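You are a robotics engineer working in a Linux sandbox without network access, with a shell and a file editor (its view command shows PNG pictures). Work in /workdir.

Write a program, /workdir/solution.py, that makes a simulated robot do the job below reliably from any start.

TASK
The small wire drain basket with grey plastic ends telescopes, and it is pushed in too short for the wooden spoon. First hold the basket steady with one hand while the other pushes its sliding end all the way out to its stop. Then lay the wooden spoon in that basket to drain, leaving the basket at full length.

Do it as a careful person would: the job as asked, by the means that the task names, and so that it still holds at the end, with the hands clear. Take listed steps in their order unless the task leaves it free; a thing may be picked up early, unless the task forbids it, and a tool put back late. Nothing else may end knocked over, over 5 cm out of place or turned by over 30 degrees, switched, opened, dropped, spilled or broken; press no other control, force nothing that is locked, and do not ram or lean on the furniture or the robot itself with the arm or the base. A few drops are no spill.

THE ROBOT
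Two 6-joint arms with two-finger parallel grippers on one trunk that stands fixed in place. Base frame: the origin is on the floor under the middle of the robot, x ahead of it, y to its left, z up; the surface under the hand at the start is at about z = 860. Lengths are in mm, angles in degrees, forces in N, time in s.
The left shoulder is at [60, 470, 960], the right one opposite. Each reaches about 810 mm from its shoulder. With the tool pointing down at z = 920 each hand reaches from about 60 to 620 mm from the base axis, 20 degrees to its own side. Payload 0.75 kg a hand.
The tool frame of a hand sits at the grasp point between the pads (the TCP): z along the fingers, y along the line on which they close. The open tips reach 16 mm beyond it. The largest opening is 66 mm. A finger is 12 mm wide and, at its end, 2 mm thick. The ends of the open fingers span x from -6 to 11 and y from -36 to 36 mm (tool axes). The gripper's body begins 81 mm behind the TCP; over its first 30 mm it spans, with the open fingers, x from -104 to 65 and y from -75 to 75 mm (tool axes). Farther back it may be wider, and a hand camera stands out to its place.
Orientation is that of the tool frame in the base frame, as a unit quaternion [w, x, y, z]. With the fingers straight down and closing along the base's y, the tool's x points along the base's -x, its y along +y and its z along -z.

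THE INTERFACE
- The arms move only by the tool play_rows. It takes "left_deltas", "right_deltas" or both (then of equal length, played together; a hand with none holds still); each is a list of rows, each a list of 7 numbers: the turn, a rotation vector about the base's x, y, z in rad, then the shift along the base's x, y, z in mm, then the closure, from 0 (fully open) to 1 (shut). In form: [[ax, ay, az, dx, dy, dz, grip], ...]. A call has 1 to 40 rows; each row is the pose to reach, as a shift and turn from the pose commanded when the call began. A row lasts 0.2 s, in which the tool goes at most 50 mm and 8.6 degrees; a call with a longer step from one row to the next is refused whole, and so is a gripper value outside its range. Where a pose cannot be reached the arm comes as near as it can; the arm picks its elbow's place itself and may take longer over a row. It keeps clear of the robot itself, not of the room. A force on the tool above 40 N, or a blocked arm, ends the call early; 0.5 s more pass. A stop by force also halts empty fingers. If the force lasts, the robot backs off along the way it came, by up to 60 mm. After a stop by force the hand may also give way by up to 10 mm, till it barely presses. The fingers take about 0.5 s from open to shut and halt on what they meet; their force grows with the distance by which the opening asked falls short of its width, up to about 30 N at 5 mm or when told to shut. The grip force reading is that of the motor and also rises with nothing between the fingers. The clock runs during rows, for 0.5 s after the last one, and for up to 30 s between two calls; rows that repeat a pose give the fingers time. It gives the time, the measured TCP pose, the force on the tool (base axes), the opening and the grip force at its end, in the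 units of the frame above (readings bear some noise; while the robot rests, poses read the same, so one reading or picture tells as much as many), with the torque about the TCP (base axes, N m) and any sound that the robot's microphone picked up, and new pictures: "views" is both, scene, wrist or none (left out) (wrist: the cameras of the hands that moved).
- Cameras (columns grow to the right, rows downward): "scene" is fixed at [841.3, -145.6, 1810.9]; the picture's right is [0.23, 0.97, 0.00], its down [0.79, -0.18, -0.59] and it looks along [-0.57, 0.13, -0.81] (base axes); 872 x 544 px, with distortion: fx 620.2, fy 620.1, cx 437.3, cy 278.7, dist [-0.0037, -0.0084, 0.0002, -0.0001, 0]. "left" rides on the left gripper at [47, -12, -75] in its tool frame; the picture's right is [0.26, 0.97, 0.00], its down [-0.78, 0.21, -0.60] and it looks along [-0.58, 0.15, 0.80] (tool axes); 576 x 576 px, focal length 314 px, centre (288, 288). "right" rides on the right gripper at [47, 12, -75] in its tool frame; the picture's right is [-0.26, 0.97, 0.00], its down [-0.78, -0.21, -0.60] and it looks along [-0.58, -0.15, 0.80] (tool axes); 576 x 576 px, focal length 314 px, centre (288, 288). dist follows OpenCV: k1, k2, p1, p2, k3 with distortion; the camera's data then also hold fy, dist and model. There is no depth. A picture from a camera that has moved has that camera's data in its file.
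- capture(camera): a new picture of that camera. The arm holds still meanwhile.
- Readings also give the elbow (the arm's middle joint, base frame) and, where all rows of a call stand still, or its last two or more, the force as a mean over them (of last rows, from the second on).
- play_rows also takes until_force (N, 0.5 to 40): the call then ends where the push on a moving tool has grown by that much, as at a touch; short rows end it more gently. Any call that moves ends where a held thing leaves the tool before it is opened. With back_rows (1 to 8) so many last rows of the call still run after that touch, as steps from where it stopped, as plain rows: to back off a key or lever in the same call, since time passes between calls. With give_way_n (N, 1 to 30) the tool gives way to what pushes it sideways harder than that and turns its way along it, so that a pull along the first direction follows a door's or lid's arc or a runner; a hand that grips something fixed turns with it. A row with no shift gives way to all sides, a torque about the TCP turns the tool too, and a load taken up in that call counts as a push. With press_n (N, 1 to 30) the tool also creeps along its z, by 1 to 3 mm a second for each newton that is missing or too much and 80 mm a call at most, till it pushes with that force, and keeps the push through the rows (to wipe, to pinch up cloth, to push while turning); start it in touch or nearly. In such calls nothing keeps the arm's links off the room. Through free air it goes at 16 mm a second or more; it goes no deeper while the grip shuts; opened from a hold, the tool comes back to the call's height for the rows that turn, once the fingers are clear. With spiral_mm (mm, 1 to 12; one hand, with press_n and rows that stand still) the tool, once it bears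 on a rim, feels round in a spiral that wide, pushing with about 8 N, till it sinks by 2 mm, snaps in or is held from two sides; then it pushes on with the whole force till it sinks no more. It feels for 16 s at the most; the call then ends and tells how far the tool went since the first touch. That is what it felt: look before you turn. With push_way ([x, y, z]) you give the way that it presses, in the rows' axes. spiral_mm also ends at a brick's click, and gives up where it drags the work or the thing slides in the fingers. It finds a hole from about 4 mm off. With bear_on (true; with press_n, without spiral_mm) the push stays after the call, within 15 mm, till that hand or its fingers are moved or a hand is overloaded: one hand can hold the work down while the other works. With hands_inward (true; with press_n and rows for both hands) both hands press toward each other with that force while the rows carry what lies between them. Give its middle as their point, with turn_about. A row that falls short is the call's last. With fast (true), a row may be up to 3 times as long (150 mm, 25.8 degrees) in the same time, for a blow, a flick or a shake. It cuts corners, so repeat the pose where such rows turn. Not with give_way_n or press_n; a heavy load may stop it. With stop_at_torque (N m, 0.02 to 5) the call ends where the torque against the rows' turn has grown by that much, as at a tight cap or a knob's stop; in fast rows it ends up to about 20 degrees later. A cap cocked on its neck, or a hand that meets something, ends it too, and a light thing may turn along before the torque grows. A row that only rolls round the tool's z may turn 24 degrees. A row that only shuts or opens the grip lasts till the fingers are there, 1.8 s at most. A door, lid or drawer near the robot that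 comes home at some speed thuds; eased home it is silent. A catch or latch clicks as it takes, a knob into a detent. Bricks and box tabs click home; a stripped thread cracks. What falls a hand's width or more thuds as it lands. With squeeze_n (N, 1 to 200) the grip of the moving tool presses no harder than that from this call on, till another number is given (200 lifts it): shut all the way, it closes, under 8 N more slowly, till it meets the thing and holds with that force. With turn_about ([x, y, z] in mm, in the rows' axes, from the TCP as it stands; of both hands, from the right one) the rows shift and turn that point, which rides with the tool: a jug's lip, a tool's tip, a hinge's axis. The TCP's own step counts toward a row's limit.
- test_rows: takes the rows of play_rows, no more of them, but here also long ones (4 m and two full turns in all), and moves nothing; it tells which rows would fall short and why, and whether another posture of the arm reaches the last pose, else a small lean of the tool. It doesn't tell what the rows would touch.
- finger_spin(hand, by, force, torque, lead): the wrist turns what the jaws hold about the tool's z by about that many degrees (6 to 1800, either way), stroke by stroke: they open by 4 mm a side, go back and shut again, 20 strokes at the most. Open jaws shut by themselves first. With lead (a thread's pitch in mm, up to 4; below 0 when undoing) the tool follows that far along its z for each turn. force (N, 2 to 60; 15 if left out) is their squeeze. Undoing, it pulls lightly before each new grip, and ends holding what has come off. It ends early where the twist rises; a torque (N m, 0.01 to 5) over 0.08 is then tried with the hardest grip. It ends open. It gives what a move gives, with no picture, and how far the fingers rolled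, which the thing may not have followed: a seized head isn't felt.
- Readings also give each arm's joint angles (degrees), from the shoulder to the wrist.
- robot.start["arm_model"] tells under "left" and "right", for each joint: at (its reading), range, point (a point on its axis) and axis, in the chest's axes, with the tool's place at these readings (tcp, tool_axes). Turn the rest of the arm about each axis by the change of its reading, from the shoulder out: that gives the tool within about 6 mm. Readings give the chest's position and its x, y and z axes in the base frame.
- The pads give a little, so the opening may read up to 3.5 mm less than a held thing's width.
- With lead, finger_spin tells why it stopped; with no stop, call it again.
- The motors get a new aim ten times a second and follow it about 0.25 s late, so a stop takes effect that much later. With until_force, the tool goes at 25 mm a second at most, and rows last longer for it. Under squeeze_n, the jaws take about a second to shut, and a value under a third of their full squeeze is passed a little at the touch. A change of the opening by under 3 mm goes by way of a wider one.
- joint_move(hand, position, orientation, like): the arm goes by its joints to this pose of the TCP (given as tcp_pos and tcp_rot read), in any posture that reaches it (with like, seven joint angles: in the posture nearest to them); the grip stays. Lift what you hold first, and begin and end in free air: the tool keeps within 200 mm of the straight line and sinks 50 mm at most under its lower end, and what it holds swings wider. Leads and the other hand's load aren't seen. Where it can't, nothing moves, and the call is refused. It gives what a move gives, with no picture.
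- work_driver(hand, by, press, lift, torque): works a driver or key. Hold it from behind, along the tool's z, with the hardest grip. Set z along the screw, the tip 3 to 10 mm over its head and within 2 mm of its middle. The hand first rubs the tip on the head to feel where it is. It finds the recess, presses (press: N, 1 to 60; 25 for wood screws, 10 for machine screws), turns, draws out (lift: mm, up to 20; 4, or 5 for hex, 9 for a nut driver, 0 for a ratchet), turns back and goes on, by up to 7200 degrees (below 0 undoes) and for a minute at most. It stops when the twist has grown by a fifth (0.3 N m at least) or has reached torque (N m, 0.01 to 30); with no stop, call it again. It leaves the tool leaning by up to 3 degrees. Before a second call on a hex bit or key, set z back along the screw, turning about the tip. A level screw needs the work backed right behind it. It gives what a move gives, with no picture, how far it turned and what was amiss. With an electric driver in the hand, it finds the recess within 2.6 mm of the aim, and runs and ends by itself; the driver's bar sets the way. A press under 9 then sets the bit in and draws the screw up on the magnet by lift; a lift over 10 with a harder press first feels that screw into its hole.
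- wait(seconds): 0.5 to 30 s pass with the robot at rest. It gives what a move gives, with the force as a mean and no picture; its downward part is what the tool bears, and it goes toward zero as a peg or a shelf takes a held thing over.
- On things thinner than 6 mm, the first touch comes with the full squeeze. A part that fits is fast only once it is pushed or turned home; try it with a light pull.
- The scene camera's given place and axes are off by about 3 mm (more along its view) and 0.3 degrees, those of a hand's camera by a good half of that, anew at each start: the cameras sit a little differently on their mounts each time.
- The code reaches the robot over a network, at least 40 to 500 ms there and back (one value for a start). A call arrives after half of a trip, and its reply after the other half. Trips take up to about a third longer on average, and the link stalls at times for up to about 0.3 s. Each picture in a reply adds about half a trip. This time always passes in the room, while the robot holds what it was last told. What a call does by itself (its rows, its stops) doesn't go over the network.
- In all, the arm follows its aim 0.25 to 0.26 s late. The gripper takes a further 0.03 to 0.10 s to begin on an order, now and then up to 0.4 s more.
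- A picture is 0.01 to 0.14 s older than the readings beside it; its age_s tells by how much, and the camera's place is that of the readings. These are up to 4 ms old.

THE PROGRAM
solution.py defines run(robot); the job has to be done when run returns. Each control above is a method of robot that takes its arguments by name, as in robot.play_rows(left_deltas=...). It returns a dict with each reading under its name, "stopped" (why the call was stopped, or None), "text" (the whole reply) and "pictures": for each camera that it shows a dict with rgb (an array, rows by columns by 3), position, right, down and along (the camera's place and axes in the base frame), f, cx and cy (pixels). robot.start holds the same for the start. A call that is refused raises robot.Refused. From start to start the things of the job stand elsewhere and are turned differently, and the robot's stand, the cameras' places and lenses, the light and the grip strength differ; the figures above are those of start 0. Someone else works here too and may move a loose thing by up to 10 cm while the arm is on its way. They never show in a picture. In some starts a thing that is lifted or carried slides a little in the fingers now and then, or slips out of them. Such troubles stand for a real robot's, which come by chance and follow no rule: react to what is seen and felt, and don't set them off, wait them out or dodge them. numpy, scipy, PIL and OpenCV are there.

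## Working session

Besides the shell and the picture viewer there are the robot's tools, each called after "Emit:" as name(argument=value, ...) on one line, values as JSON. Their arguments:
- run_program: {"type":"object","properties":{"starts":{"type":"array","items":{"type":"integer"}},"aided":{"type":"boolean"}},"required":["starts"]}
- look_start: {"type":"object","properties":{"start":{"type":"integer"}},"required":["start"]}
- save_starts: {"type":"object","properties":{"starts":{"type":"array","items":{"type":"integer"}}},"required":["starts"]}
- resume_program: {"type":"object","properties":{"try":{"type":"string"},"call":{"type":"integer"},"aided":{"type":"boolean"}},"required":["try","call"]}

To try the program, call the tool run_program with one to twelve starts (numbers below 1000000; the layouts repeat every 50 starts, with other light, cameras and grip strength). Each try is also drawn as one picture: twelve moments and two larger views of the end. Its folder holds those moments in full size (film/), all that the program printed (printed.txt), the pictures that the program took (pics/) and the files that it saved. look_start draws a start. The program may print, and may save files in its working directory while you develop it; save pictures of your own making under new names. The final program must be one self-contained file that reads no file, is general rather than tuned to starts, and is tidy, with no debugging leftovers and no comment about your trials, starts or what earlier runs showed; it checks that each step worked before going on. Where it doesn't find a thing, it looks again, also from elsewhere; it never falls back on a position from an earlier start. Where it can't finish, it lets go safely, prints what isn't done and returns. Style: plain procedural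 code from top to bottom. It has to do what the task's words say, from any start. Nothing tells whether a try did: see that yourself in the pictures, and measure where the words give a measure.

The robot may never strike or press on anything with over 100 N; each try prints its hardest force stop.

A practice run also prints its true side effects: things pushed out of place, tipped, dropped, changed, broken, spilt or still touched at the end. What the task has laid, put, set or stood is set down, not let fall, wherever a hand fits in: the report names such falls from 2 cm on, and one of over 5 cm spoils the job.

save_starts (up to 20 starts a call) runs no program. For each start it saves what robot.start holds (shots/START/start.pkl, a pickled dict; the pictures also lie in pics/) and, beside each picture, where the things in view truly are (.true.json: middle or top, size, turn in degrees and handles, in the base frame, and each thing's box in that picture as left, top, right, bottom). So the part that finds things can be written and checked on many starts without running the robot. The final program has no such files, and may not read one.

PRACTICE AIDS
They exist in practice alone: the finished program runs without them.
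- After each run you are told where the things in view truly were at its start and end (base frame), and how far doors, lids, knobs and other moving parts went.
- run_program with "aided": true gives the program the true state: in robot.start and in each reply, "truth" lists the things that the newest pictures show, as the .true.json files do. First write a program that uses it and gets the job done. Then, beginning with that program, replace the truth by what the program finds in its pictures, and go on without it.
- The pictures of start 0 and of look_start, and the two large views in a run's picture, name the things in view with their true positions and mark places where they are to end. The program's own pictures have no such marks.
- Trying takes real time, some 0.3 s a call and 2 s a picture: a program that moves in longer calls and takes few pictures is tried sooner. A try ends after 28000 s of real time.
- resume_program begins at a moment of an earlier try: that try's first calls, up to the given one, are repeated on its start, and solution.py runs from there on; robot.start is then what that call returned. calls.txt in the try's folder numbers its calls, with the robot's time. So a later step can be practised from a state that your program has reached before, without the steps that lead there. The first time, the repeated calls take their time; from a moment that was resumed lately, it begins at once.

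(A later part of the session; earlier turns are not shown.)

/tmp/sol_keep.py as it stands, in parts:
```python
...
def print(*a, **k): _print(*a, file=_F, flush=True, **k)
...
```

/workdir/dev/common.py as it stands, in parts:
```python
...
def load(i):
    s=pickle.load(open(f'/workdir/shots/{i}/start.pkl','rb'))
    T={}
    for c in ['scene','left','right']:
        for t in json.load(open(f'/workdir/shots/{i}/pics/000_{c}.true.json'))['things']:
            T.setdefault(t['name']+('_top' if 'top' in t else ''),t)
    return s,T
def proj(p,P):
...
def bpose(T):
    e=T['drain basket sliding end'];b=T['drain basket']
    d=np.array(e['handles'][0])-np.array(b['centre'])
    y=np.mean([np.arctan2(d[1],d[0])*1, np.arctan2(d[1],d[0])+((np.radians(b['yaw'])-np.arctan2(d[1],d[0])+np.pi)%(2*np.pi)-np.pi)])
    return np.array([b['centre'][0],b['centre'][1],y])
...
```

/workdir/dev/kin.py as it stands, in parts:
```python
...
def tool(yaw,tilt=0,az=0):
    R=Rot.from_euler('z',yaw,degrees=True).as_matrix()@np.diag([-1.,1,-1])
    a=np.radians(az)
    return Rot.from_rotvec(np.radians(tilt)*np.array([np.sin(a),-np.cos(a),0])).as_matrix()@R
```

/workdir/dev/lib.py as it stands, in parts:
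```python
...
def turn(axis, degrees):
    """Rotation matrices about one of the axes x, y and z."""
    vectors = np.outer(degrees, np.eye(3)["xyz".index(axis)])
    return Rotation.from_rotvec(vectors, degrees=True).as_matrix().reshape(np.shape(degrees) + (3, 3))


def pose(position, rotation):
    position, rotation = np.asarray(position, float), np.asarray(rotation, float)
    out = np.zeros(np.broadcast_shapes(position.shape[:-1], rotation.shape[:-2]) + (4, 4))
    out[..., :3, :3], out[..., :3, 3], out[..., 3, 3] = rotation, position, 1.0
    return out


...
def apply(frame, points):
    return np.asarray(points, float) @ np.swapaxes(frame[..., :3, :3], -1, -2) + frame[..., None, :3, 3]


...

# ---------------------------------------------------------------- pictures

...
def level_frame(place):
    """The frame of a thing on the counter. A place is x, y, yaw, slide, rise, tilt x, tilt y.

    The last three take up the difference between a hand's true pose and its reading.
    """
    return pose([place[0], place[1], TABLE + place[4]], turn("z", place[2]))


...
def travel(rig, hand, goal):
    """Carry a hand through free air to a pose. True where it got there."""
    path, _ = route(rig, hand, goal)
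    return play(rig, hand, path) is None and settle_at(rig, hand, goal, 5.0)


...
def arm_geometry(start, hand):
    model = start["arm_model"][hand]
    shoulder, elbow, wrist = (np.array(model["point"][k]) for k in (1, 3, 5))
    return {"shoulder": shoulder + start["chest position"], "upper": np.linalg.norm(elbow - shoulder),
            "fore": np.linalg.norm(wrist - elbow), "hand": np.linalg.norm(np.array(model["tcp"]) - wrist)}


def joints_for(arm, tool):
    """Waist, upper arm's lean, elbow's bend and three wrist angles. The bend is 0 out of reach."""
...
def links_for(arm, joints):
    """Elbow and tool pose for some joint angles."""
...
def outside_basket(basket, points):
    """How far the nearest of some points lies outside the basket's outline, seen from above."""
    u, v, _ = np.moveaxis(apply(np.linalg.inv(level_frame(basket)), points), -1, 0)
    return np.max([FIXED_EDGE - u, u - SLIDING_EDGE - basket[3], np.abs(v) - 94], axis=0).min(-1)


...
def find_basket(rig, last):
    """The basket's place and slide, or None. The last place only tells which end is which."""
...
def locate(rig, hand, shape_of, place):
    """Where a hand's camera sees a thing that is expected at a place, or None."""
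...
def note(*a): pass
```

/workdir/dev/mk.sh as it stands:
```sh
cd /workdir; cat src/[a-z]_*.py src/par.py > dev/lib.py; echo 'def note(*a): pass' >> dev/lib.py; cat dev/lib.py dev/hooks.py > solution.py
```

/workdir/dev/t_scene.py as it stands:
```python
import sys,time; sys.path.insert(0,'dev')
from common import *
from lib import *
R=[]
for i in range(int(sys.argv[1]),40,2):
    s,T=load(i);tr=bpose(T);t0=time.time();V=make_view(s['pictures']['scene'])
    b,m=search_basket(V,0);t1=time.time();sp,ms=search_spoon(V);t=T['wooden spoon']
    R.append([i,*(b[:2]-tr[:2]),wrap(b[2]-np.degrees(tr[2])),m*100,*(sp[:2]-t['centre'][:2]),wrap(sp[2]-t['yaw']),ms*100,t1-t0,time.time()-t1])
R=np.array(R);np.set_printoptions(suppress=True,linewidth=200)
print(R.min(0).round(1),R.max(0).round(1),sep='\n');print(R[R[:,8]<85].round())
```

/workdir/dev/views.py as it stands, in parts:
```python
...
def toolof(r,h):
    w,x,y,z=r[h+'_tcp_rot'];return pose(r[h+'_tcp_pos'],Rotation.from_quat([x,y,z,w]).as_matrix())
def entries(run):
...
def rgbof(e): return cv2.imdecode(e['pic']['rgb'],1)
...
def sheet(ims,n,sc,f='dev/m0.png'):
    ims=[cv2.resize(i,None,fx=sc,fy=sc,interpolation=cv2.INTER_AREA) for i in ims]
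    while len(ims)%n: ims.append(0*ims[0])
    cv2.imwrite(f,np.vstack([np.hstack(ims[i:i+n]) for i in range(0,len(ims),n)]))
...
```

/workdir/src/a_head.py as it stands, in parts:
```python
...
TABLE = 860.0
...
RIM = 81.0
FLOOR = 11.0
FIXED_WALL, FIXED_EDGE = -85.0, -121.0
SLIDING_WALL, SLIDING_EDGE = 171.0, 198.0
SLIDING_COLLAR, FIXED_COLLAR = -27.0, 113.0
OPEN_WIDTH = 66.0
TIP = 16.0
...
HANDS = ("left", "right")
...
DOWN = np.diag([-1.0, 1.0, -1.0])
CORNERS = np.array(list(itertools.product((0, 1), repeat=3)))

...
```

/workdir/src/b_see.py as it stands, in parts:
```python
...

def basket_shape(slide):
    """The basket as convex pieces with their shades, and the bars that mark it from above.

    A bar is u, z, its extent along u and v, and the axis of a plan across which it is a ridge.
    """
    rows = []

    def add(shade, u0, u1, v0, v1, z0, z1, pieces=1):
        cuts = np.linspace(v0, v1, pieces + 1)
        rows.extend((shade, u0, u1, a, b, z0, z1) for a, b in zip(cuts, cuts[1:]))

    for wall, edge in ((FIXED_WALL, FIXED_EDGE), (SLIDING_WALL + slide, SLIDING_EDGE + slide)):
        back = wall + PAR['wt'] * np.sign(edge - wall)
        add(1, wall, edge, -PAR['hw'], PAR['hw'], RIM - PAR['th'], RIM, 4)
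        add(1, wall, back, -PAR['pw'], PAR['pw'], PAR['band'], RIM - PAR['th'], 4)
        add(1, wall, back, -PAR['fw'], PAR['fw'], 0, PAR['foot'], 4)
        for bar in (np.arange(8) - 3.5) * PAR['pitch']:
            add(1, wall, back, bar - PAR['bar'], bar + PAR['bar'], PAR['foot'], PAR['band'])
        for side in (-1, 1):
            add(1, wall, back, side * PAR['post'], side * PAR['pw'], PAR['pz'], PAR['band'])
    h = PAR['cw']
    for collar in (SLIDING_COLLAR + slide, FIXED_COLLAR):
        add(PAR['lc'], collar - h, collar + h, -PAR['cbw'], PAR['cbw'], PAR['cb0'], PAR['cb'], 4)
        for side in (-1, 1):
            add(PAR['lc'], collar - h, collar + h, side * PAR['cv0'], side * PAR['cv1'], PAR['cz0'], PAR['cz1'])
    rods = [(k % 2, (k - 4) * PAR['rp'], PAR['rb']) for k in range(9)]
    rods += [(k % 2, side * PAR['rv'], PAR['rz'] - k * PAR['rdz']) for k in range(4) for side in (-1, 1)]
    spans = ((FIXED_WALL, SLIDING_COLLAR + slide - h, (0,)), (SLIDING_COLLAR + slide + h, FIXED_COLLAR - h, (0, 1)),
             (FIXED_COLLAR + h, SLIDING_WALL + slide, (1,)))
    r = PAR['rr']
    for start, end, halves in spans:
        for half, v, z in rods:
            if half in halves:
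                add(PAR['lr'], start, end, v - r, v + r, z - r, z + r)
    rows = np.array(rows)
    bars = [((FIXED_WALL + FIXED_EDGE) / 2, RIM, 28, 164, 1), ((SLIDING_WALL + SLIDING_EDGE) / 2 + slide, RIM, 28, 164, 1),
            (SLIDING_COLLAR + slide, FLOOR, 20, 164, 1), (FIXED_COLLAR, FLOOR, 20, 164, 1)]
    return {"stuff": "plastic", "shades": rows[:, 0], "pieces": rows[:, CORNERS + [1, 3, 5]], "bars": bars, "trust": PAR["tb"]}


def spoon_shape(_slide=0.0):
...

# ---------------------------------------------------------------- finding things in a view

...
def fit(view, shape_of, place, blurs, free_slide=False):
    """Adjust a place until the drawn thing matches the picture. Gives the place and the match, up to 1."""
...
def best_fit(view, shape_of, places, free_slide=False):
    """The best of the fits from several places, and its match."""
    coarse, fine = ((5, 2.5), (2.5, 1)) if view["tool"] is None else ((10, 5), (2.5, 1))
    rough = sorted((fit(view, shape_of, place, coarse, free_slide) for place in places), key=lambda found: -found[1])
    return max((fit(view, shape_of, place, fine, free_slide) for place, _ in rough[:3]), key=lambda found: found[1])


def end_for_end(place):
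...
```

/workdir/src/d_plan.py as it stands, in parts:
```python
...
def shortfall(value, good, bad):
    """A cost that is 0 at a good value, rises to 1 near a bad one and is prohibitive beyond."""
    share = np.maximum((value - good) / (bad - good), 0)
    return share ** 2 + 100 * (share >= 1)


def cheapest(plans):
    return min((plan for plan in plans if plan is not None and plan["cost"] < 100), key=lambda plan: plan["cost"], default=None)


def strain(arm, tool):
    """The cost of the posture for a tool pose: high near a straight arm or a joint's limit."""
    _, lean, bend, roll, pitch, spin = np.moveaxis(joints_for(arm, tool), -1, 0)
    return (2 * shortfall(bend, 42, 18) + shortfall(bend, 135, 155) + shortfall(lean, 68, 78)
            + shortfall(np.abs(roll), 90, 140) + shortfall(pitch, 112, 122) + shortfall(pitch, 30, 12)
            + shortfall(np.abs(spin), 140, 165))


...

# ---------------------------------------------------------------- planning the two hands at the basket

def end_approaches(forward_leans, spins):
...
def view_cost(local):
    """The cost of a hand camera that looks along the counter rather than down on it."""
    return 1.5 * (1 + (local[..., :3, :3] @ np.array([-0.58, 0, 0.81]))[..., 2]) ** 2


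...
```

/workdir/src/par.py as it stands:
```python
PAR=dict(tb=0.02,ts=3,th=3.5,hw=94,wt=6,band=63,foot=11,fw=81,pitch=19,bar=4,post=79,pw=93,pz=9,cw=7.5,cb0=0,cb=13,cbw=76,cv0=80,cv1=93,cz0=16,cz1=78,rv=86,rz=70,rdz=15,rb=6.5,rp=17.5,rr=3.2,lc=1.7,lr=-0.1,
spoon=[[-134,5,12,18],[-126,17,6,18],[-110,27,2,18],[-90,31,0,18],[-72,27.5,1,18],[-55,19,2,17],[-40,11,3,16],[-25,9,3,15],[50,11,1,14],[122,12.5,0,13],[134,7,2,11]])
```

```bash
cd /workdir; ls runs/008_start19/pics runs/008_start19/film | head -40 | tr '\n' ' '; python3 - <<'E'
import sys; sys.path.insert(0,'dev')
from views import *
E=entries('runs/008_start19')
print([(e['n'],e['cam'][0]) for e in E][:16])
ims=[rgbof(e)[...,::-1] for e in E if e['cam']=='scene'][2:3]
cv2.imwrite('dev/m0.png',ims[0])
E
```

```text
runs/008_start19/film: 00_0s.png 01_23s.png 02_52s.png 03_85s.png 04_117s.png 05_149s.png 06_180s.png 07_217s.png 08_254s.png 09_317s.png 10_369s.png 11_404s.png  runs/008_start19/pics: 000_left.json 000_left.png 000_right.json 000_right.png 000_scene.json 000_scene.png 006_scene.json 006_scene.png 007_scene.json 007_scene.png 011_left.json 011_left.png 016_left.json 016_left.png 019_left.json 019_left.png 026_right.json 026_right.png 029_right.json 029_right.png 058_scene.json 058_scene.png 059_scene.json 059_scene.png 063_left.json [(5, 's'), (6, 's'), (9, 'l'), (13, 'l'), (16, 'l'), (21, 'r'), (24, 'r'), (46, 's'), (47, 's'), (50, 'l'), (53, 'l'), (56, 'l'), (63, 'r'), (66, 'r'), (82, 's'), (83, 's')]
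```

View /workdir/dev/m0.png

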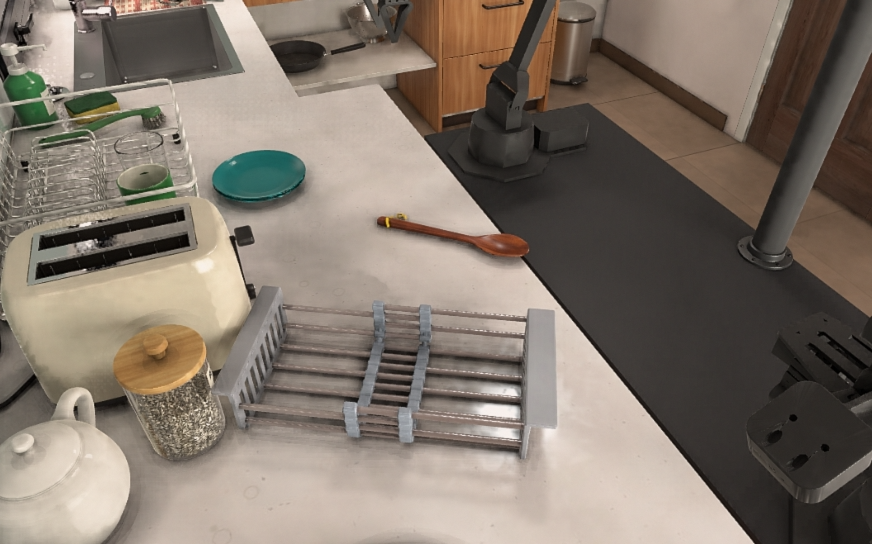

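```bash
cd /workdir; python3 - <<'E'
import sys; sys.path.insert(0,'dev')
from common import *
from lib import *
s,T=load(19)
for k,t in T.items(): print(k,{a:b for a,b in t.items() if a not in('name','box')})
E
```

```text
drain basket {'centre': [411.0, 96.0, 900.0], 'size': [242.0, 188.0, 81.0], 'yaw': -32.0, 'tilt': 0, 'foot_top_z': [860.0, 941.0]}
drain basket sliding end {'centre': [495.0, 43.0, 894.0], 'handles': [[568.0, -2.0, 938.0]], 'moves': 'slides', 'axis': [0.85, -0.53, 0.0], 'now': -0.0, 'shut_open': [0.0, 110.0]}
wooden spoon {'centre': [285.0, -213.0, 869.0], 'size': [268.0, 66.0, 19.0], 'yaw': -44.0, 'tilt': 0, 'foot_top_z': [860.0, 879.0]}
drain basket_top {'top': [447.0, 73.0, 871.0], 'size': [220.0, 132.0], 'yaw': -32.0}
toaster browning dial {'centre': [601.0, -160.0, 898.0], 'handles': [[601.0, -160.0, 898.0]], 'moves': 'turns', 'axis': [1.0, 0.0, 0.0], 'pivot': [607.0, -160.0, 898.0], 'now': 100.0, 'shut_open': [0.0, 250.0]}
toaster cancel button {'centre': [605.0, -100.0, 898.0], 'handles': [[603.0, -100.0, 898.0]], 'moves': 'slides', 'axis': [1.0, 0.0, 0.0], 'now': -0.0, 'shut_open': [0.0, 2.0]}
toaster lever {'centre': [711.0, -130.0, 986.0], 'handles': [[592.0, -130.0, 1023.0]], 'moves': 'slides', 'axis': [0.0, 0.0, -1.0], 'now': -0.0, 'shut_open': [0.0, 76.0]}
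```

```bash
cd /workdir; python3 - <<'E'
import sys; sys.path.insert(0,'dev')
from common import *
from lib import *
for i in range(40):
    s,T=load(i);tr=bpose(T);b=np.array([tr[0],tr[1],np.degrees(tr[2]),110,0,0,0])
    C=apply(level_frame(b),[[308,-94,0],[308,94,0]])[:,:2]
    out=[]
    for k,t in T.items():
        if 'basket' in k or 'spoon' in k or '_top' in k: continue
        if 'size' in t:
            a=np.linspace(0,2*np.pi,40);P=np.c_[np.cos(a)*t['size'][0]/2,np.sin(a)*t['size'][1]/2,0*a]@turn('z',t['yaw']).T+t['centre']
            d=outside_basket(b,P)
            if d<40: out.append(f'{k} {d:.0f}')
        elif 'dial' in k:
            c=np.array(t['pivot']);P=np.array([[c[0]+x,c[1]+30+y,0] for x in range(0,200,10) for y in range(-80,81,10)])
            d=outside_basket(b,P); out.append(f'toaster@{c[0]:.0f},{c[1]+30:.0f} ax{t["axis"][0]:.0f} {d:.0f}')
    print(i,b[:3].round().astype(int),C.round().astype(int).tolist(),out)
E
```

```text
0 [451 157 104] [[468, 479], [286, 433]] ['bread plate 6']
1 [522  82 -92] [[418, -223], [606, -229]] ['toaster@657,-30 ax1 42']
2 [421  67   2] [[732, -17], [726, 171]] ['toaster@607,-130 ax1 29']
3 [ 439  174 -175] [[124, 240], [141, 53]] []
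4 [465 144 -79] [[431, -176], [616, -140]] ['toaster@607,-30 ax1 -3']
5 [ 506  232 -106] [[331, -38], [511, -90]] []
6 [488  10  87] [[597, 313], [410, 322]] ['toaster@608,20 ax1 21']
7 [500 -94  98] [[551, 224], [365, 198]] ['toaster@657,-80 ax1 52']
8 [491 225  13] [[812, 202], [770, 386]] []
9 [464 -35 106] [[468, 287], [287, 234]] ['toaster@608,-130 ax1 17']
10 [ 441  130 -105] [[270, -143], [452, -192]] ['toaster@607,-80 ax1 100']
11 [526  93  83] [[658, 387], [472, 410]] ['bread plate 25']
12 [489 176  84] [[614, 473], [428, 492]] []
13 [488  25  88] [[592, 330], [404, 336]] ['toaster@607,-30 ax1 24']
14 [ 453   80 -104] [[288, -197], [471, -242]] ['toaster@607,-80 ax1 75']
15 [511  55 176] [[210, 170], [197, -17]] ['toaster@658,-80 ax1 29']
16 [455 -31  89] [[556, 275], [368, 279]] ['toaster@608,-30 ax1 57']
17 [ 389  153 -162] [[67, 145], [126, -33]] ['toaster@608,20 ax1 61']
18 [467 141 -94] [[351, -159], [538, -173]] ['toaster@608,-80 ax1 57']
19 [411  96 -32] [[622, -147], [722, 13]] ['toaster@607,-130 ax1 -64']
20 [489  90 102] [[517, 411], [333, 372]] []
21 [460  31 103] [[483, 352], [299, 310]] ['toaster@608,20 ax1 30']
22 [501 263  17] [[823, 262], [769, 442]] []
23 [ 442   27 -131] [[169, -144], [311, -267]] ['toaster@608,-30 ax1 16']
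24 [378 223 -28] [[606, -4], [694, 162]] ['toaster@608,20 ax1 -47']
25 [467  17  91] [[554, 327], [366, 323]] ['toaster@608,-30 ax1 44', 'bread plate 39']
26 [476 100 128] [[362, 401], [213, 286]] []
27 [453 118   8] [[771, 70], [744, 256]] ['toaster@608,-80 ax1 45']
28 [447   5 -76] [[430, -317], [612, -271]] ['toaster@607,-80 ax1 22']
29 [494 147  20] [[816, 165], [751, 341]] []
30 [453  82 -83] [[399, -235], [585, -212]] ['toaster@607,-80 ax1 28']
31 [ 487  139 -127] [[227, -51], [378, -164]] ['toaster@657,-80 ax1 125']
32 [396 188  31] [[708, 267], [611, 428]] ['bread plate -40']
33 [454 230 -91] [[355, -76], [543, -80]] ['toaster@608,-30 ax1 63']
34 [449 144 -90] [[354, -164], [542, -164]] ['toaster@607,-30 ax1 64']
35 [510 117 -90] [[416, -191], [604, -191]] ['toaster@657,-30 ax1 53']
36 [510 117 -90] [[416, -191], [604, -191]] []
37 [493 120 179] [[187, 220], [183, 32]] ['toaster@607,-80 ax1 23']
38 [ 508 -103   70] [[701, 155], [524, 219]] ['toaster@657,-80 ax1 11']
39 [390 210 -78] [[362, -111], [546, -72]] ['toaster@608,-30 ax1 53']
```

```bash
cd /workdir; cat > dev/ext_ov.py <<'E'
import sys; sys.path.insert(0,'dev')
from views import *
ims=[]
for i in map(int,sys.argv[1:]):
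    s,T=load(i);tr=bpose(T);b=np.array([tr[0],tr[1],np.degrees(tr[2]),110,0,0,0]);p=s['pictures']['scene']
    im=p['rgb'][...,::-1].copy();F=level_frame(b)
    for z,u,c in ((0,285,(0,0,255)),(81,308,(0,200,0))):
        P=proj(p,apply(F,[[171,-94,z],[u,-94,z],[u,94,z],[171,94,z]]));cv2.polylines(im,[P.astype(np.int32)],False,c,1)
    c=proj(p,apply(F,[[240,0,20]]))[0].astype(int);im=cv2.copyMakeBorder(im,200,200,200,200,cv2.BORDER_CONSTANT)
    im=im[c[1]+50:c[1]+350,c[0]+50:c[0]+350].copy();cv2.putText(im,str(i),(5,20),0,0.7,(255,0,255),2);ims.append(im)
sheet(ims,4,1)
E
python3 dev/ext_ov.py 19 24 32 4 2 8 22 27 29 38 17 3
```

```text
(no output)
```

View /workdir/dev/m0.png

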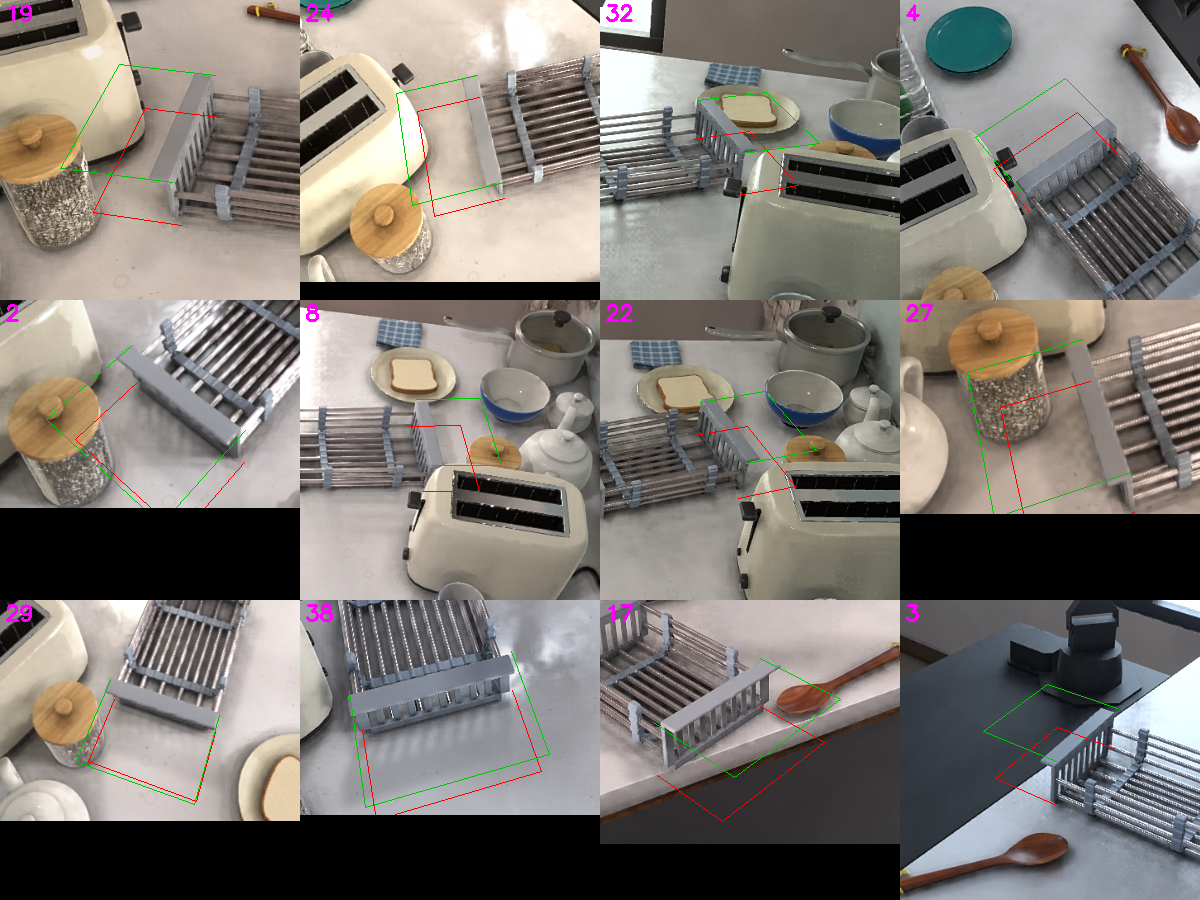

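```bash
cd /workdir; python3 - <<'E'
import sys; sys.path.insert(0,'dev')
from views import *
def lever(arm,tool):
    elbow,_=links_for(arm,joints_for(arm,tool));d=tool[:3,3]-arm['shoulder'];w=tool[:3,3]-arm['hand']*tool[:3,2]-arm['shoulder']
    return np.linalg.norm(np.cross(elbow-arm['shoulder'],d))/np.linalg.norm(d),np.linalg.norm(np.cross(elbow-arm['shoulder'],w))/np.linalg.norm(w),joints_for(arm,tool)[2]
for run,st,n,h,P in (('008_start2',2,24,'left',[([586.7,61.2,927],24),([655.2,58.5,926],36),([665.5,61,926.5],39.5)]),('008_start19',19,24,'right',[([523.4,24.5,916.3],25),([563,2,917],29),([596,-24,916],35)]),('008_start19',19,66,'right',[([567.7,-10,934],32),([605,-28,933],34.5)])):
    s,_=load(st);arm=arm_geometry(s,h);e=[e for e in entries('runs/'+run) if e['n']==n][0];t=toolof(e['read'],h)
    for p,F in P:
        l=lever(arm,pose(p,t[:3,:3]));print(run,p,F,np.round(l),round(F*l[0]),round(F*l[1]))
print(arm)
E
for r in runs/008_start22 runs/008_start36 runs/007_start0; do grep -B8 -m1 '  push' $r/debug.txt | grep -v TEXT | cut -c1-110; done
```

```text
008_start2 [586.7, 61.2, 927] 24 [211. 158.  63.] 5063 3787
008_start2 [655.2, 58.5, 926] 36 [155. 101.  39.] 5597 3621
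008_start2 [665.5, 61, 926.5] 39.5 [145.  90.  35.] 5745 3566
008_start19 [523.4, 24.5, 916.3] 25 [195. 136.  53.] 4886 3394
008_start19 [563, 2, 917] 29 [180. 119.  46.] 5232 3464
008_start19 [596, -24, 916] 35 [168. 106.  41.] 5883 3710
008_start19 [567.7, -10, 934] 32 [170. 101.  39.] 5451 3220
008_start19 [605, -28, 933] 34.5 [149.  79.  30.] 5154 2733
{'shoulder': array([  59.9, -469.9,  960.1]), 'upper': np.float64(305.831947317477), 'fore': np.float64(299.9945499504949), 'hand': np.float64(199.814664126535)}
  [21] t=59.3 l n=3 d=[ 45   7 -43] pos=[545.8, 308.3, 992.9] F=[-12   6   0] w=66.1  
  [22] t=60.5 l n=2 d=[-1  1 17] pos=[546.9, 307.5, 994.9] F=[ 3 -3 -6] w=66.1  
locate left basket_shape [495.9 266.2 15.3 -0.1 -1.0 -1.4 1.7] 0.77 
  [24] t=63.1 l n=2 d=[0 0 0] pos=[547.3, 307.3, 996.0] F=[ 4 -4 -4] w=26.2  
  [25] t=66.7 l n=14 d=[ 72  23 -81] pos=[615.4, 330.2, 928.7] F=[-14   4   2] w=26.2  
  [26] t=69.7 l n=11 d=[59 18  2] pos=[673.5, 341.2, 930.6] F=[-23   4   0] w=26.2  
  [27] t=72.7 l n=11 d=[61 22  1] pos=[735.0, 359.1, 931.7] F=[-20   0   3] w=26.4  
  [28] t=74.1 l n=3 d=[ 5  5 -1] pos=[740.0, 362.7, 930.6] F=[-27   4   2] w=26.4  
  push -7.13 5.68 4.31  | B506,260,17,102 S291,-115,869,-85,0
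  [22] t=44.8 r n=1 d=[-1 -1 -3] pos=[482.2, -64.1, 986.0] F=[-11 -13  -3] w=66.0  
locate right basket_shape [507.5 120.2 -88.5 -1.6 0.0 0.7 -1.5] 0.83 
  [24] t=46.6 r n=2 d=[0 0 0] pos=[482.2, -64.2, 985.8] F=[ -9 -12  -2] w=66.0  
  [25] t=49.0 r n=9 d=[ 33   5 -52] pos=[511.6, -60.2, 931.6] F=[-16 -17  -2] w=66.0  
  [26] t=49.8 r n=1 d=[-1 -4 -6] pos=[513.2, -61.2, 927.9] F=[1 1 4] w=66.0  
  [27] t=52.8 r n=12 d=[  1 -62  22] pos=[508.9, -116.1, 927.4] F=[16 21 -2] w=66.0  
  [28] t=55.8 r n=12 d=[  7 -70  -1] pos=[515.6, -185.3, 928.1] F=[14 18 -2] w=66.0  
  [29] t=57.0 r n=3 d=[ 0 -6  1] pos=[516.2, -192.2, 928.1] F=[15 18 -3] w=66.0  
  push -4.86 6.91 3.37  | B510,116,-89,108 S347,-108,869,-99,0
  [21] t=41.8 l n=2 d=[ 16  21 -44] pos=[408.7, 276.2, 989.0] F=[ 1 -2  6] w=66.0  
  [22] t=42.8 l n=2 d=[-1  1  9] pos=[408.0, 277.4, 984.6] F=[ 13 -12   2] w=66.0  
locate left basket_shape [455.5 163.4 105.0 0.1 -2.4 1.5 1.4] 0.69 
  [24] t=45.3 l n=2 d=[0 0 0] pos=[407.7, 277.7, 984.1] F=[ 14 -11   1] w=0.0  
  [25] t=47.9 l n=10 d=[ 13  21 -75] pos=[419.7, 299.4, 922.2] F=[ 2 -3  5] w=0.0  
  [26] t=51.0 l n=12 d=[-16  58   6] pos=[402.7, 352.3, 919.2] F=[ 13 -14   0] w=0.0  
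  [27] t=54.0 l n=12 d=[-15  65  -1] pos=[387.8, 417.7, 918.7] F=[ 14 -12  -1] w=0.0  
  [28] t=55.2 l n=3 d=[-2  6  1] pos=[386.7, 423.7, 919.1] F=[ 14 -11   0] w=0.0  
  push -5.35 5.76 3.80  | B449,160,104,106 S246,-112,869,-85,0
```

```bash
cd /workdir; rm -rf src_old; cp -r src src_old; python3 - <<'E'
import re
s=open('src/b_see.py').read()
a=s.index('def basket_shape(slide):');b=s.index('# ---------------------------------------------------------------- finding things in a view')
s=s[:a]+'''def basket_shape(slide):
    """The basket as convex pieces with their shades, and the bars that mark it from above.

    A bar is u, z, its extent along u and v, and the axis of a plan across which it is a ridge.
    Trust is how firmly a fit holds to the hand's readings of height and tilt.
    """
    rows = []

    def add(shade, u0, u1, v0, v1, z0, z1, pieces=1):
        cuts = np.linspace(v0, v1, pieces + 1)
        rows.extend((shade, u0, u1, a, b, z0, z1) for a, b in zip(cuts, cuts[1:]))

    for wall, edge in ((FIXED_WALL, FIXED_EDGE), (SLIDING_WALL + slide, SLIDING_EDGE + slide)):
        back = wall + 4.6 * np.sign(edge - wall)
        add(1, wall, edge, -HALF_WIDTH, HALF_WIDTH, RIM - 1, RIM, 4)
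        add(1, wall, back, -91.4, 91.4, 66, RIM - 1, 4)
        add(1, wall, back, -78.5, 78.5, 0, 15.3, 4)
        for bar in (np.arange(8) - 3.5) * 18.8:
            add(1, wall, back, bar - 3.3, bar + 3.3, 15.3, 66)
        for side in (-1, 1):
            add(1, wall, back, side * 79.7, side * 91.4, 9, 66)
    collars = (SLIDING_COLLAR + slide, FIXED_COLLAR)
    for collar in collars:
        add(1.9, collar - 7.6, collar + 7.6, -77.7, 77.7, 0, 12.4, 4)
        for side in (-1, 1):
            add(1.9, collar - 7.6, collar + 7.6, side * 80.8, side * 89.7, 16.1, 75.2)
    rods = [(k % 2, (k - 4) * 17.5, 7.2) for k in range(9)]
    rods += [(k % 2, side * 86, 70 - 15 * k) for k in range(4) for side in (-1, 1)]
    spans = ((FIXED_WALL, collars[0] - 7.6, (0,)), (collars[0] + 7.6, collars[1] - 7.6, (0, 1)),
             (collars[1] + 7.6, SLIDING_WALL + slide, (1,)))
    for start, end, halves in spans:
        for half, v, z in rods:
            if half in halves:
                add(-0.4, start, end, v - 3, v + 3, z - 3, z + 3)
    rows = np.array(rows)
    bars = [((FIXED_WALL + FIXED_EDGE) / 2, RIM, 28, 164, 1), ((SLIDING_WALL + SLIDING_EDGE) / 2 + slide, RIM, 28, 164, 1),
            *((collar, FLOOR, 20, 164, 1) for collar in collars)]
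    return {"stuff": "plastic", "shades": rows[:, 0], "pieces": rows[:, CORNERS + [1, 3, 5]], "bars": bars, "trust": 0.02}


def spoon_shape(_slide=0.0):
    """The spoon in the same terms. Its u runs from the bowl to the handle's end."""
    # u, half width, underside, top
    sections = ((-132.4, 3.6, 13.7, 16.8), (-126, 18, 9.3, 17.6), (-110, 26.9, 5.3, 20.4), (-90, 30.9, 0, 20.9),
                (-72, 26.7, 0, 17.2), (-55, 18.2, 1.2, 14.4), (-40, 9.4, 1.1, 12.6), (-25, 6.7, 3.4, 12.5),
                (50, 8, 0.4, 11.9), (122, 11.3, 0, 10.6), (132.9, 8.7, 1, 9.2))
    rings = np.array([[[u, side * half * share, z] for side in (-1, 1)
                       for share, z in ((0.4, low), (1, 0.3 * low + 0.7 * top), (0.8, top))] for u, half, low, top in sections])
    pieces = np.concatenate([rings[:-1], rings[1:]], axis=1)
    bars = [(-88, 14, 60, 52, 0), (-88, 14, 60, 52, 0), (-10, 10, 52, 20, 0), (40, 10, 52, 20, 0), (90, 10, 52, 20, 0)]
    return {"stuff": "wood", "shades": np.ones(len(pieces)), "pieces": pieces, "bars": bars, "trust": 1.0}


'''+s[b:]
s=s.replace('''    rough = sorted((fit(view, shape_of, place, coarse, free_slide) for place in places), key=lambda found: -found[1])
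    return max((fit(view, shape_of, place, fine, free_slide) for place, _ in rough[:3]), key=lambda found: found[1])
''','''    rough = sorted((fit(view, shape_of, place, coarse, free_slide) for place in places), key=lambda found: -found[1])
    starts = [places[0], *(place for place, _ in rough[:3])]
    return max((fit(view, shape_of, place, fine, free_slide) for place in starts), key=lambda found: found[1])
''')
open('src/b_see.py','w').write(s)
h=open('src/a_head.py').read()
h=h.replace('''FIXED_WALL, FIXED_EDGE = -85.0, -121.0
SLIDING_WALL, SLIDING_EDGE = 171.0, 198.0
SLIDING_COLLAR, FIXED_COLLAR = -27.0, 113.0
''','''HALF_WIDTH = 93.3
FIXED_WALL, FIXED_EDGE = -85.4, -121.0
SLIDING_WALL, SLIDING_EDGE = 170.4, 196.4
SLIDING_COLLAR, FIXED_COLLAR = -27.3, 112.3
''')
open('src/a_head.py','w').write(h)
E
rm src/par.py; sed -i 's# src/par.py##' dev/mk.sh; sh dev/mk.sh
sed -i 's/search_basket(V,0)/search_basket(V,[0.0],None)/; s/\*100,\*(sp/*100,b[3],*(sp/; s/R\[:,8\]<85/(R[:,9]<85)|(R[:,4]<68)/' dev/t_scene.py
export OMP_NUM_THREADS=1; (python3 dev/t_scene.py 0 & python3 dev/t_scene.py 1; wait)
```

```text
[  1.   -6.9 -16.2  -0.4  60.8  -1.3  -5.8 -11.9  -1.   82.7   2.2   1.7]
[39.  13.  14.8  0.3 89.7  1.3 16.4  9.3  0.3 98.   5.8  2.4]
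[[ 9. -1. -4.  0. 86. -1.  6. -4.  0. 83.  3.  2.]
 [27. -1. 15. -0. 61. -0.  2.  9. -1. 98.  5.  2.]]
[  0.   -5.8 -20.9  -0.7  70.   -2.4  -4.3 -11.5  -0.9  75.1   1.9   1.8]
[38.  11.   5.6  0.3 93.8  1.2 15.7  6.4  0.5 97.8  5.3  2.5]
[[22.  1.  6. -0. 90. -0.  4.  6.  0. 75.  2.  2.]]
```

```bash
cd /workdir; python3 - <<'E'
s=open('src/d_plan.py').read()
s=s.replace('''    """The cost of the posture for a tool pose: high near a straight arm or a joint's limit."""
    _, lean, bend, roll, pitch, spin = np.moveaxis(joints_for(arm, tool), -1, 0)
    return (2 * shortfall(bend, 42, 18) + shortfall(bend, 135, 155) + shortfall(lean, 68, 78)
            + shortfall(np.abs(roll), 90, 140) + shortfall(pitch, 112, 122) + shortfall(pitch, 30, 12)
            + shortfall(np.abs(spin), 140, 165))
''','''    """The cost of the posture for a tool pose: high near a joint's limit or a straight arm.

    The elbow's friction reads as a force on the tool, the more so the nearer the elbow is to
    the line from shoulder to tool, until it sets off the stop on force.
    """
    joints = joints_for(arm, tool)
    _, lean, bend, roll, pitch, spin = np.moveaxis(joints, -1, 0)
    elbow, reach = links_for(arm, joints)[0] - arm["shoulder"], tool[..., :3, 3] - arm["shoulder"]
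    lever = np.linalg.norm(np.cross(elbow, reach), axis=-1) / np.linalg.norm(reach, axis=-1)
    return (5 * shortfall(lever, 210, 120) + shortfall(bend, 36, 18) + shortfall(bend, 135, 155) + shortfall(lean, 68, 78)
            + shortfall(np.abs(roll), 90, 140) + shortfall(pitch, 112, 122) + shortfall(pitch, 30, 12)
            + shortfall(np.abs(spin), 140, 165))
''')
s=s.replace('''# ---------------------------------------------------------------- planning the two hands at the basket
''','''def lookout(rig, point):
    """A hand and a pose from which its camera looks down on a point of the counter from well above all things."""
    ticks = np.arange(-180, 181, 30)
    x, y, lean, spin = np.array(list(itertools.product(ticks, ticks, (0, 15, 30, 45), range(-135, 136, 45)))).T
    tips = np.stack([point[0] + x, point[1] + y, np.full(len(x), TABLE + 265)], -1)
    plans = []
    for hand in HANDS:
        outward = tips - rig["arm"][hand]["shoulder"]
        heading = np.degrees(np.arctan2(outward[:, 1], outward[:, 0]))
        tools = pose(tips, turn("z", heading) @ turn("y", -lean) @ turn("z", spin) @ DOWN)
        sight = np.r_[point[:2], TABLE] - apply(tools, [CAMERA_PLACE])[:, 0]
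        sight /= np.linalg.norm(sight, axis=1)[:, None]
        costs = (strain(rig["arm"][hand], tools) + 40 * (1 + sight[:, 2]) + (spin / 135) ** 2
                 + 20 * (1 - (sight * (tools[:, :3, :3] @ CAMERA_AXIS)).sum(1)))
        plans.append({"cost": costs.min(), "hand": hand, "tool": tools[costs.argmin()]})
    return cheapest(plans)


# ---------------------------------------------------------------- planning the two hands at the basket
''')
s=s.replace('np.array([-0.58, 0, 0.81])','CAMERA_AXIS')
open('src/d_plan.py','w').write(s)
h=open('src/a_head.py').read()
h=h.replace('CORNERS =','CAMERA_PLACE, CAMERA_AXIS = np.array([47.0, 0, -75]), np.array([-0.58, 0, 0.81])\nCORNERS =')
open('src/a_head.py','w').write(h)
E
sh dev/mk.sh; python3 - <<'E'
import sys; sys.path.insert(0,'dev')
from views import *
import time
for i in (19,24,27,2,4,32,8,22,29,38,0,17,1):
    s,T=load(i);tr=bpose(T);b=np.array([tr[0],tr[1],np.degrees(tr[2]),0,0,0,0]);rig={'arm':{h:arm_geometry(s,h) for h in HANDS}}
    P=apply(level_frame(b),[[260,0,0]])[0];t0=time.time();p=lookout(rig,P);t=p['tool']
    print(i,P[:2].round(),p['hand'],round(p['cost'],1),(apply(t,[CAMERA_PLACE])[0]-P).round(),(t[:3,:3]@CAMERA_AXIS).round(2),joints_for(rig['arm'][p['hand']],t).round(),round(time.time()-t0,1))
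E
```

```text
19 [632. -42.] right 5.0 [-134.  -23.  342.] [ 0.48 -0.14 -0.86] [ 40.  39.  38.   0.  58. 135.] 0.0
24 [608. 101.] left 3.5 [-37.  74. 342.] [ 0.01 -0.5  -0.86] [-33.  37.  41.   0.  57. 135.] 0.0
27 [710. 156.] left 5.3 [-131.   14.  342.] [ 0.44  0.24 -0.86] [ -27.   40.   37.    0.   59. -135.] 0.0
2 [681.  75.] left 5.9 [-97. 104. 342.] [ 0.02 -0.5  -0.86] [-32.  40.  37.   0.  59. 135.] 0.0
4 [ 514. -111.] right 2.5 [-58.  20. 347.] [ 0.3  -0.28 -0.91] [ 40.  33.  41.  -0.  76. 135.] 0.0
32 [618. 323.] left 2.6 [-47. -30. 347.] [ 0.16  0.38 -0.91] [ -16.   31.   44.    0.   75. -135.] 0.0
8 [744. 283.] left 4.8 [-128.  -23.  342.] [ 0.39  0.31 -0.86] [ -17.   38.   39.   -0.   58. -135.] 0.0
22 [750. 338.] left 4.6 [-126.  -26.  342.] [ 0.36  0.34 -0.86] [ -12.   36.   43.    0.   56. -135.] 0.0
29 [738. 237.] left 5.1 [-129.    8.  342.] [ 0.4   0.3  -0.86] [ -19.   38.   39.   -0.   58. -135.] 0.0
38 [596. 142.] left 3.0 [-73. -12. 342.] [ 0.46  0.19 -0.86] [ -33.   33.   47.    0.   55. -135.] 0.0
0 [389. 409.] left 2.3 [-17. -60. 347.] [ 0.16  0.38 -0.91] [ -15.  -11.   93.   -0.   67. -135.] 0.0
17 [142.  71.] left 2.3 [ 60.  17. 347.] [-0.38 -0.16 -0.91] [-74.   3.  81.  -0.  66. 135.] 0.0
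1 [ 513. -178.] right 2.3 [-25.  23. 347.] [ 0.26 -0.32 -0.91] [ 33.  29.  48.  -0.  74. 135.] 0.0
```

```bash
cd /workdir; cat > dev/exp4.py <<'E'


def do_job(rig):
    basket = find_basket(rig, None)
    plan = lookout(rig, apply(level_frame(basket), [[260, 0, 0]])[0])
    note('lookout', plan['hand'], travel(rig, plan["hand"], plan["tool"]))
    locate(rig, plan["hand"], basket_shape, basket)
E
cat dev/lib.py dev/exp4.py dev/hooks.py > solution.py
```

```text
(no output)
```

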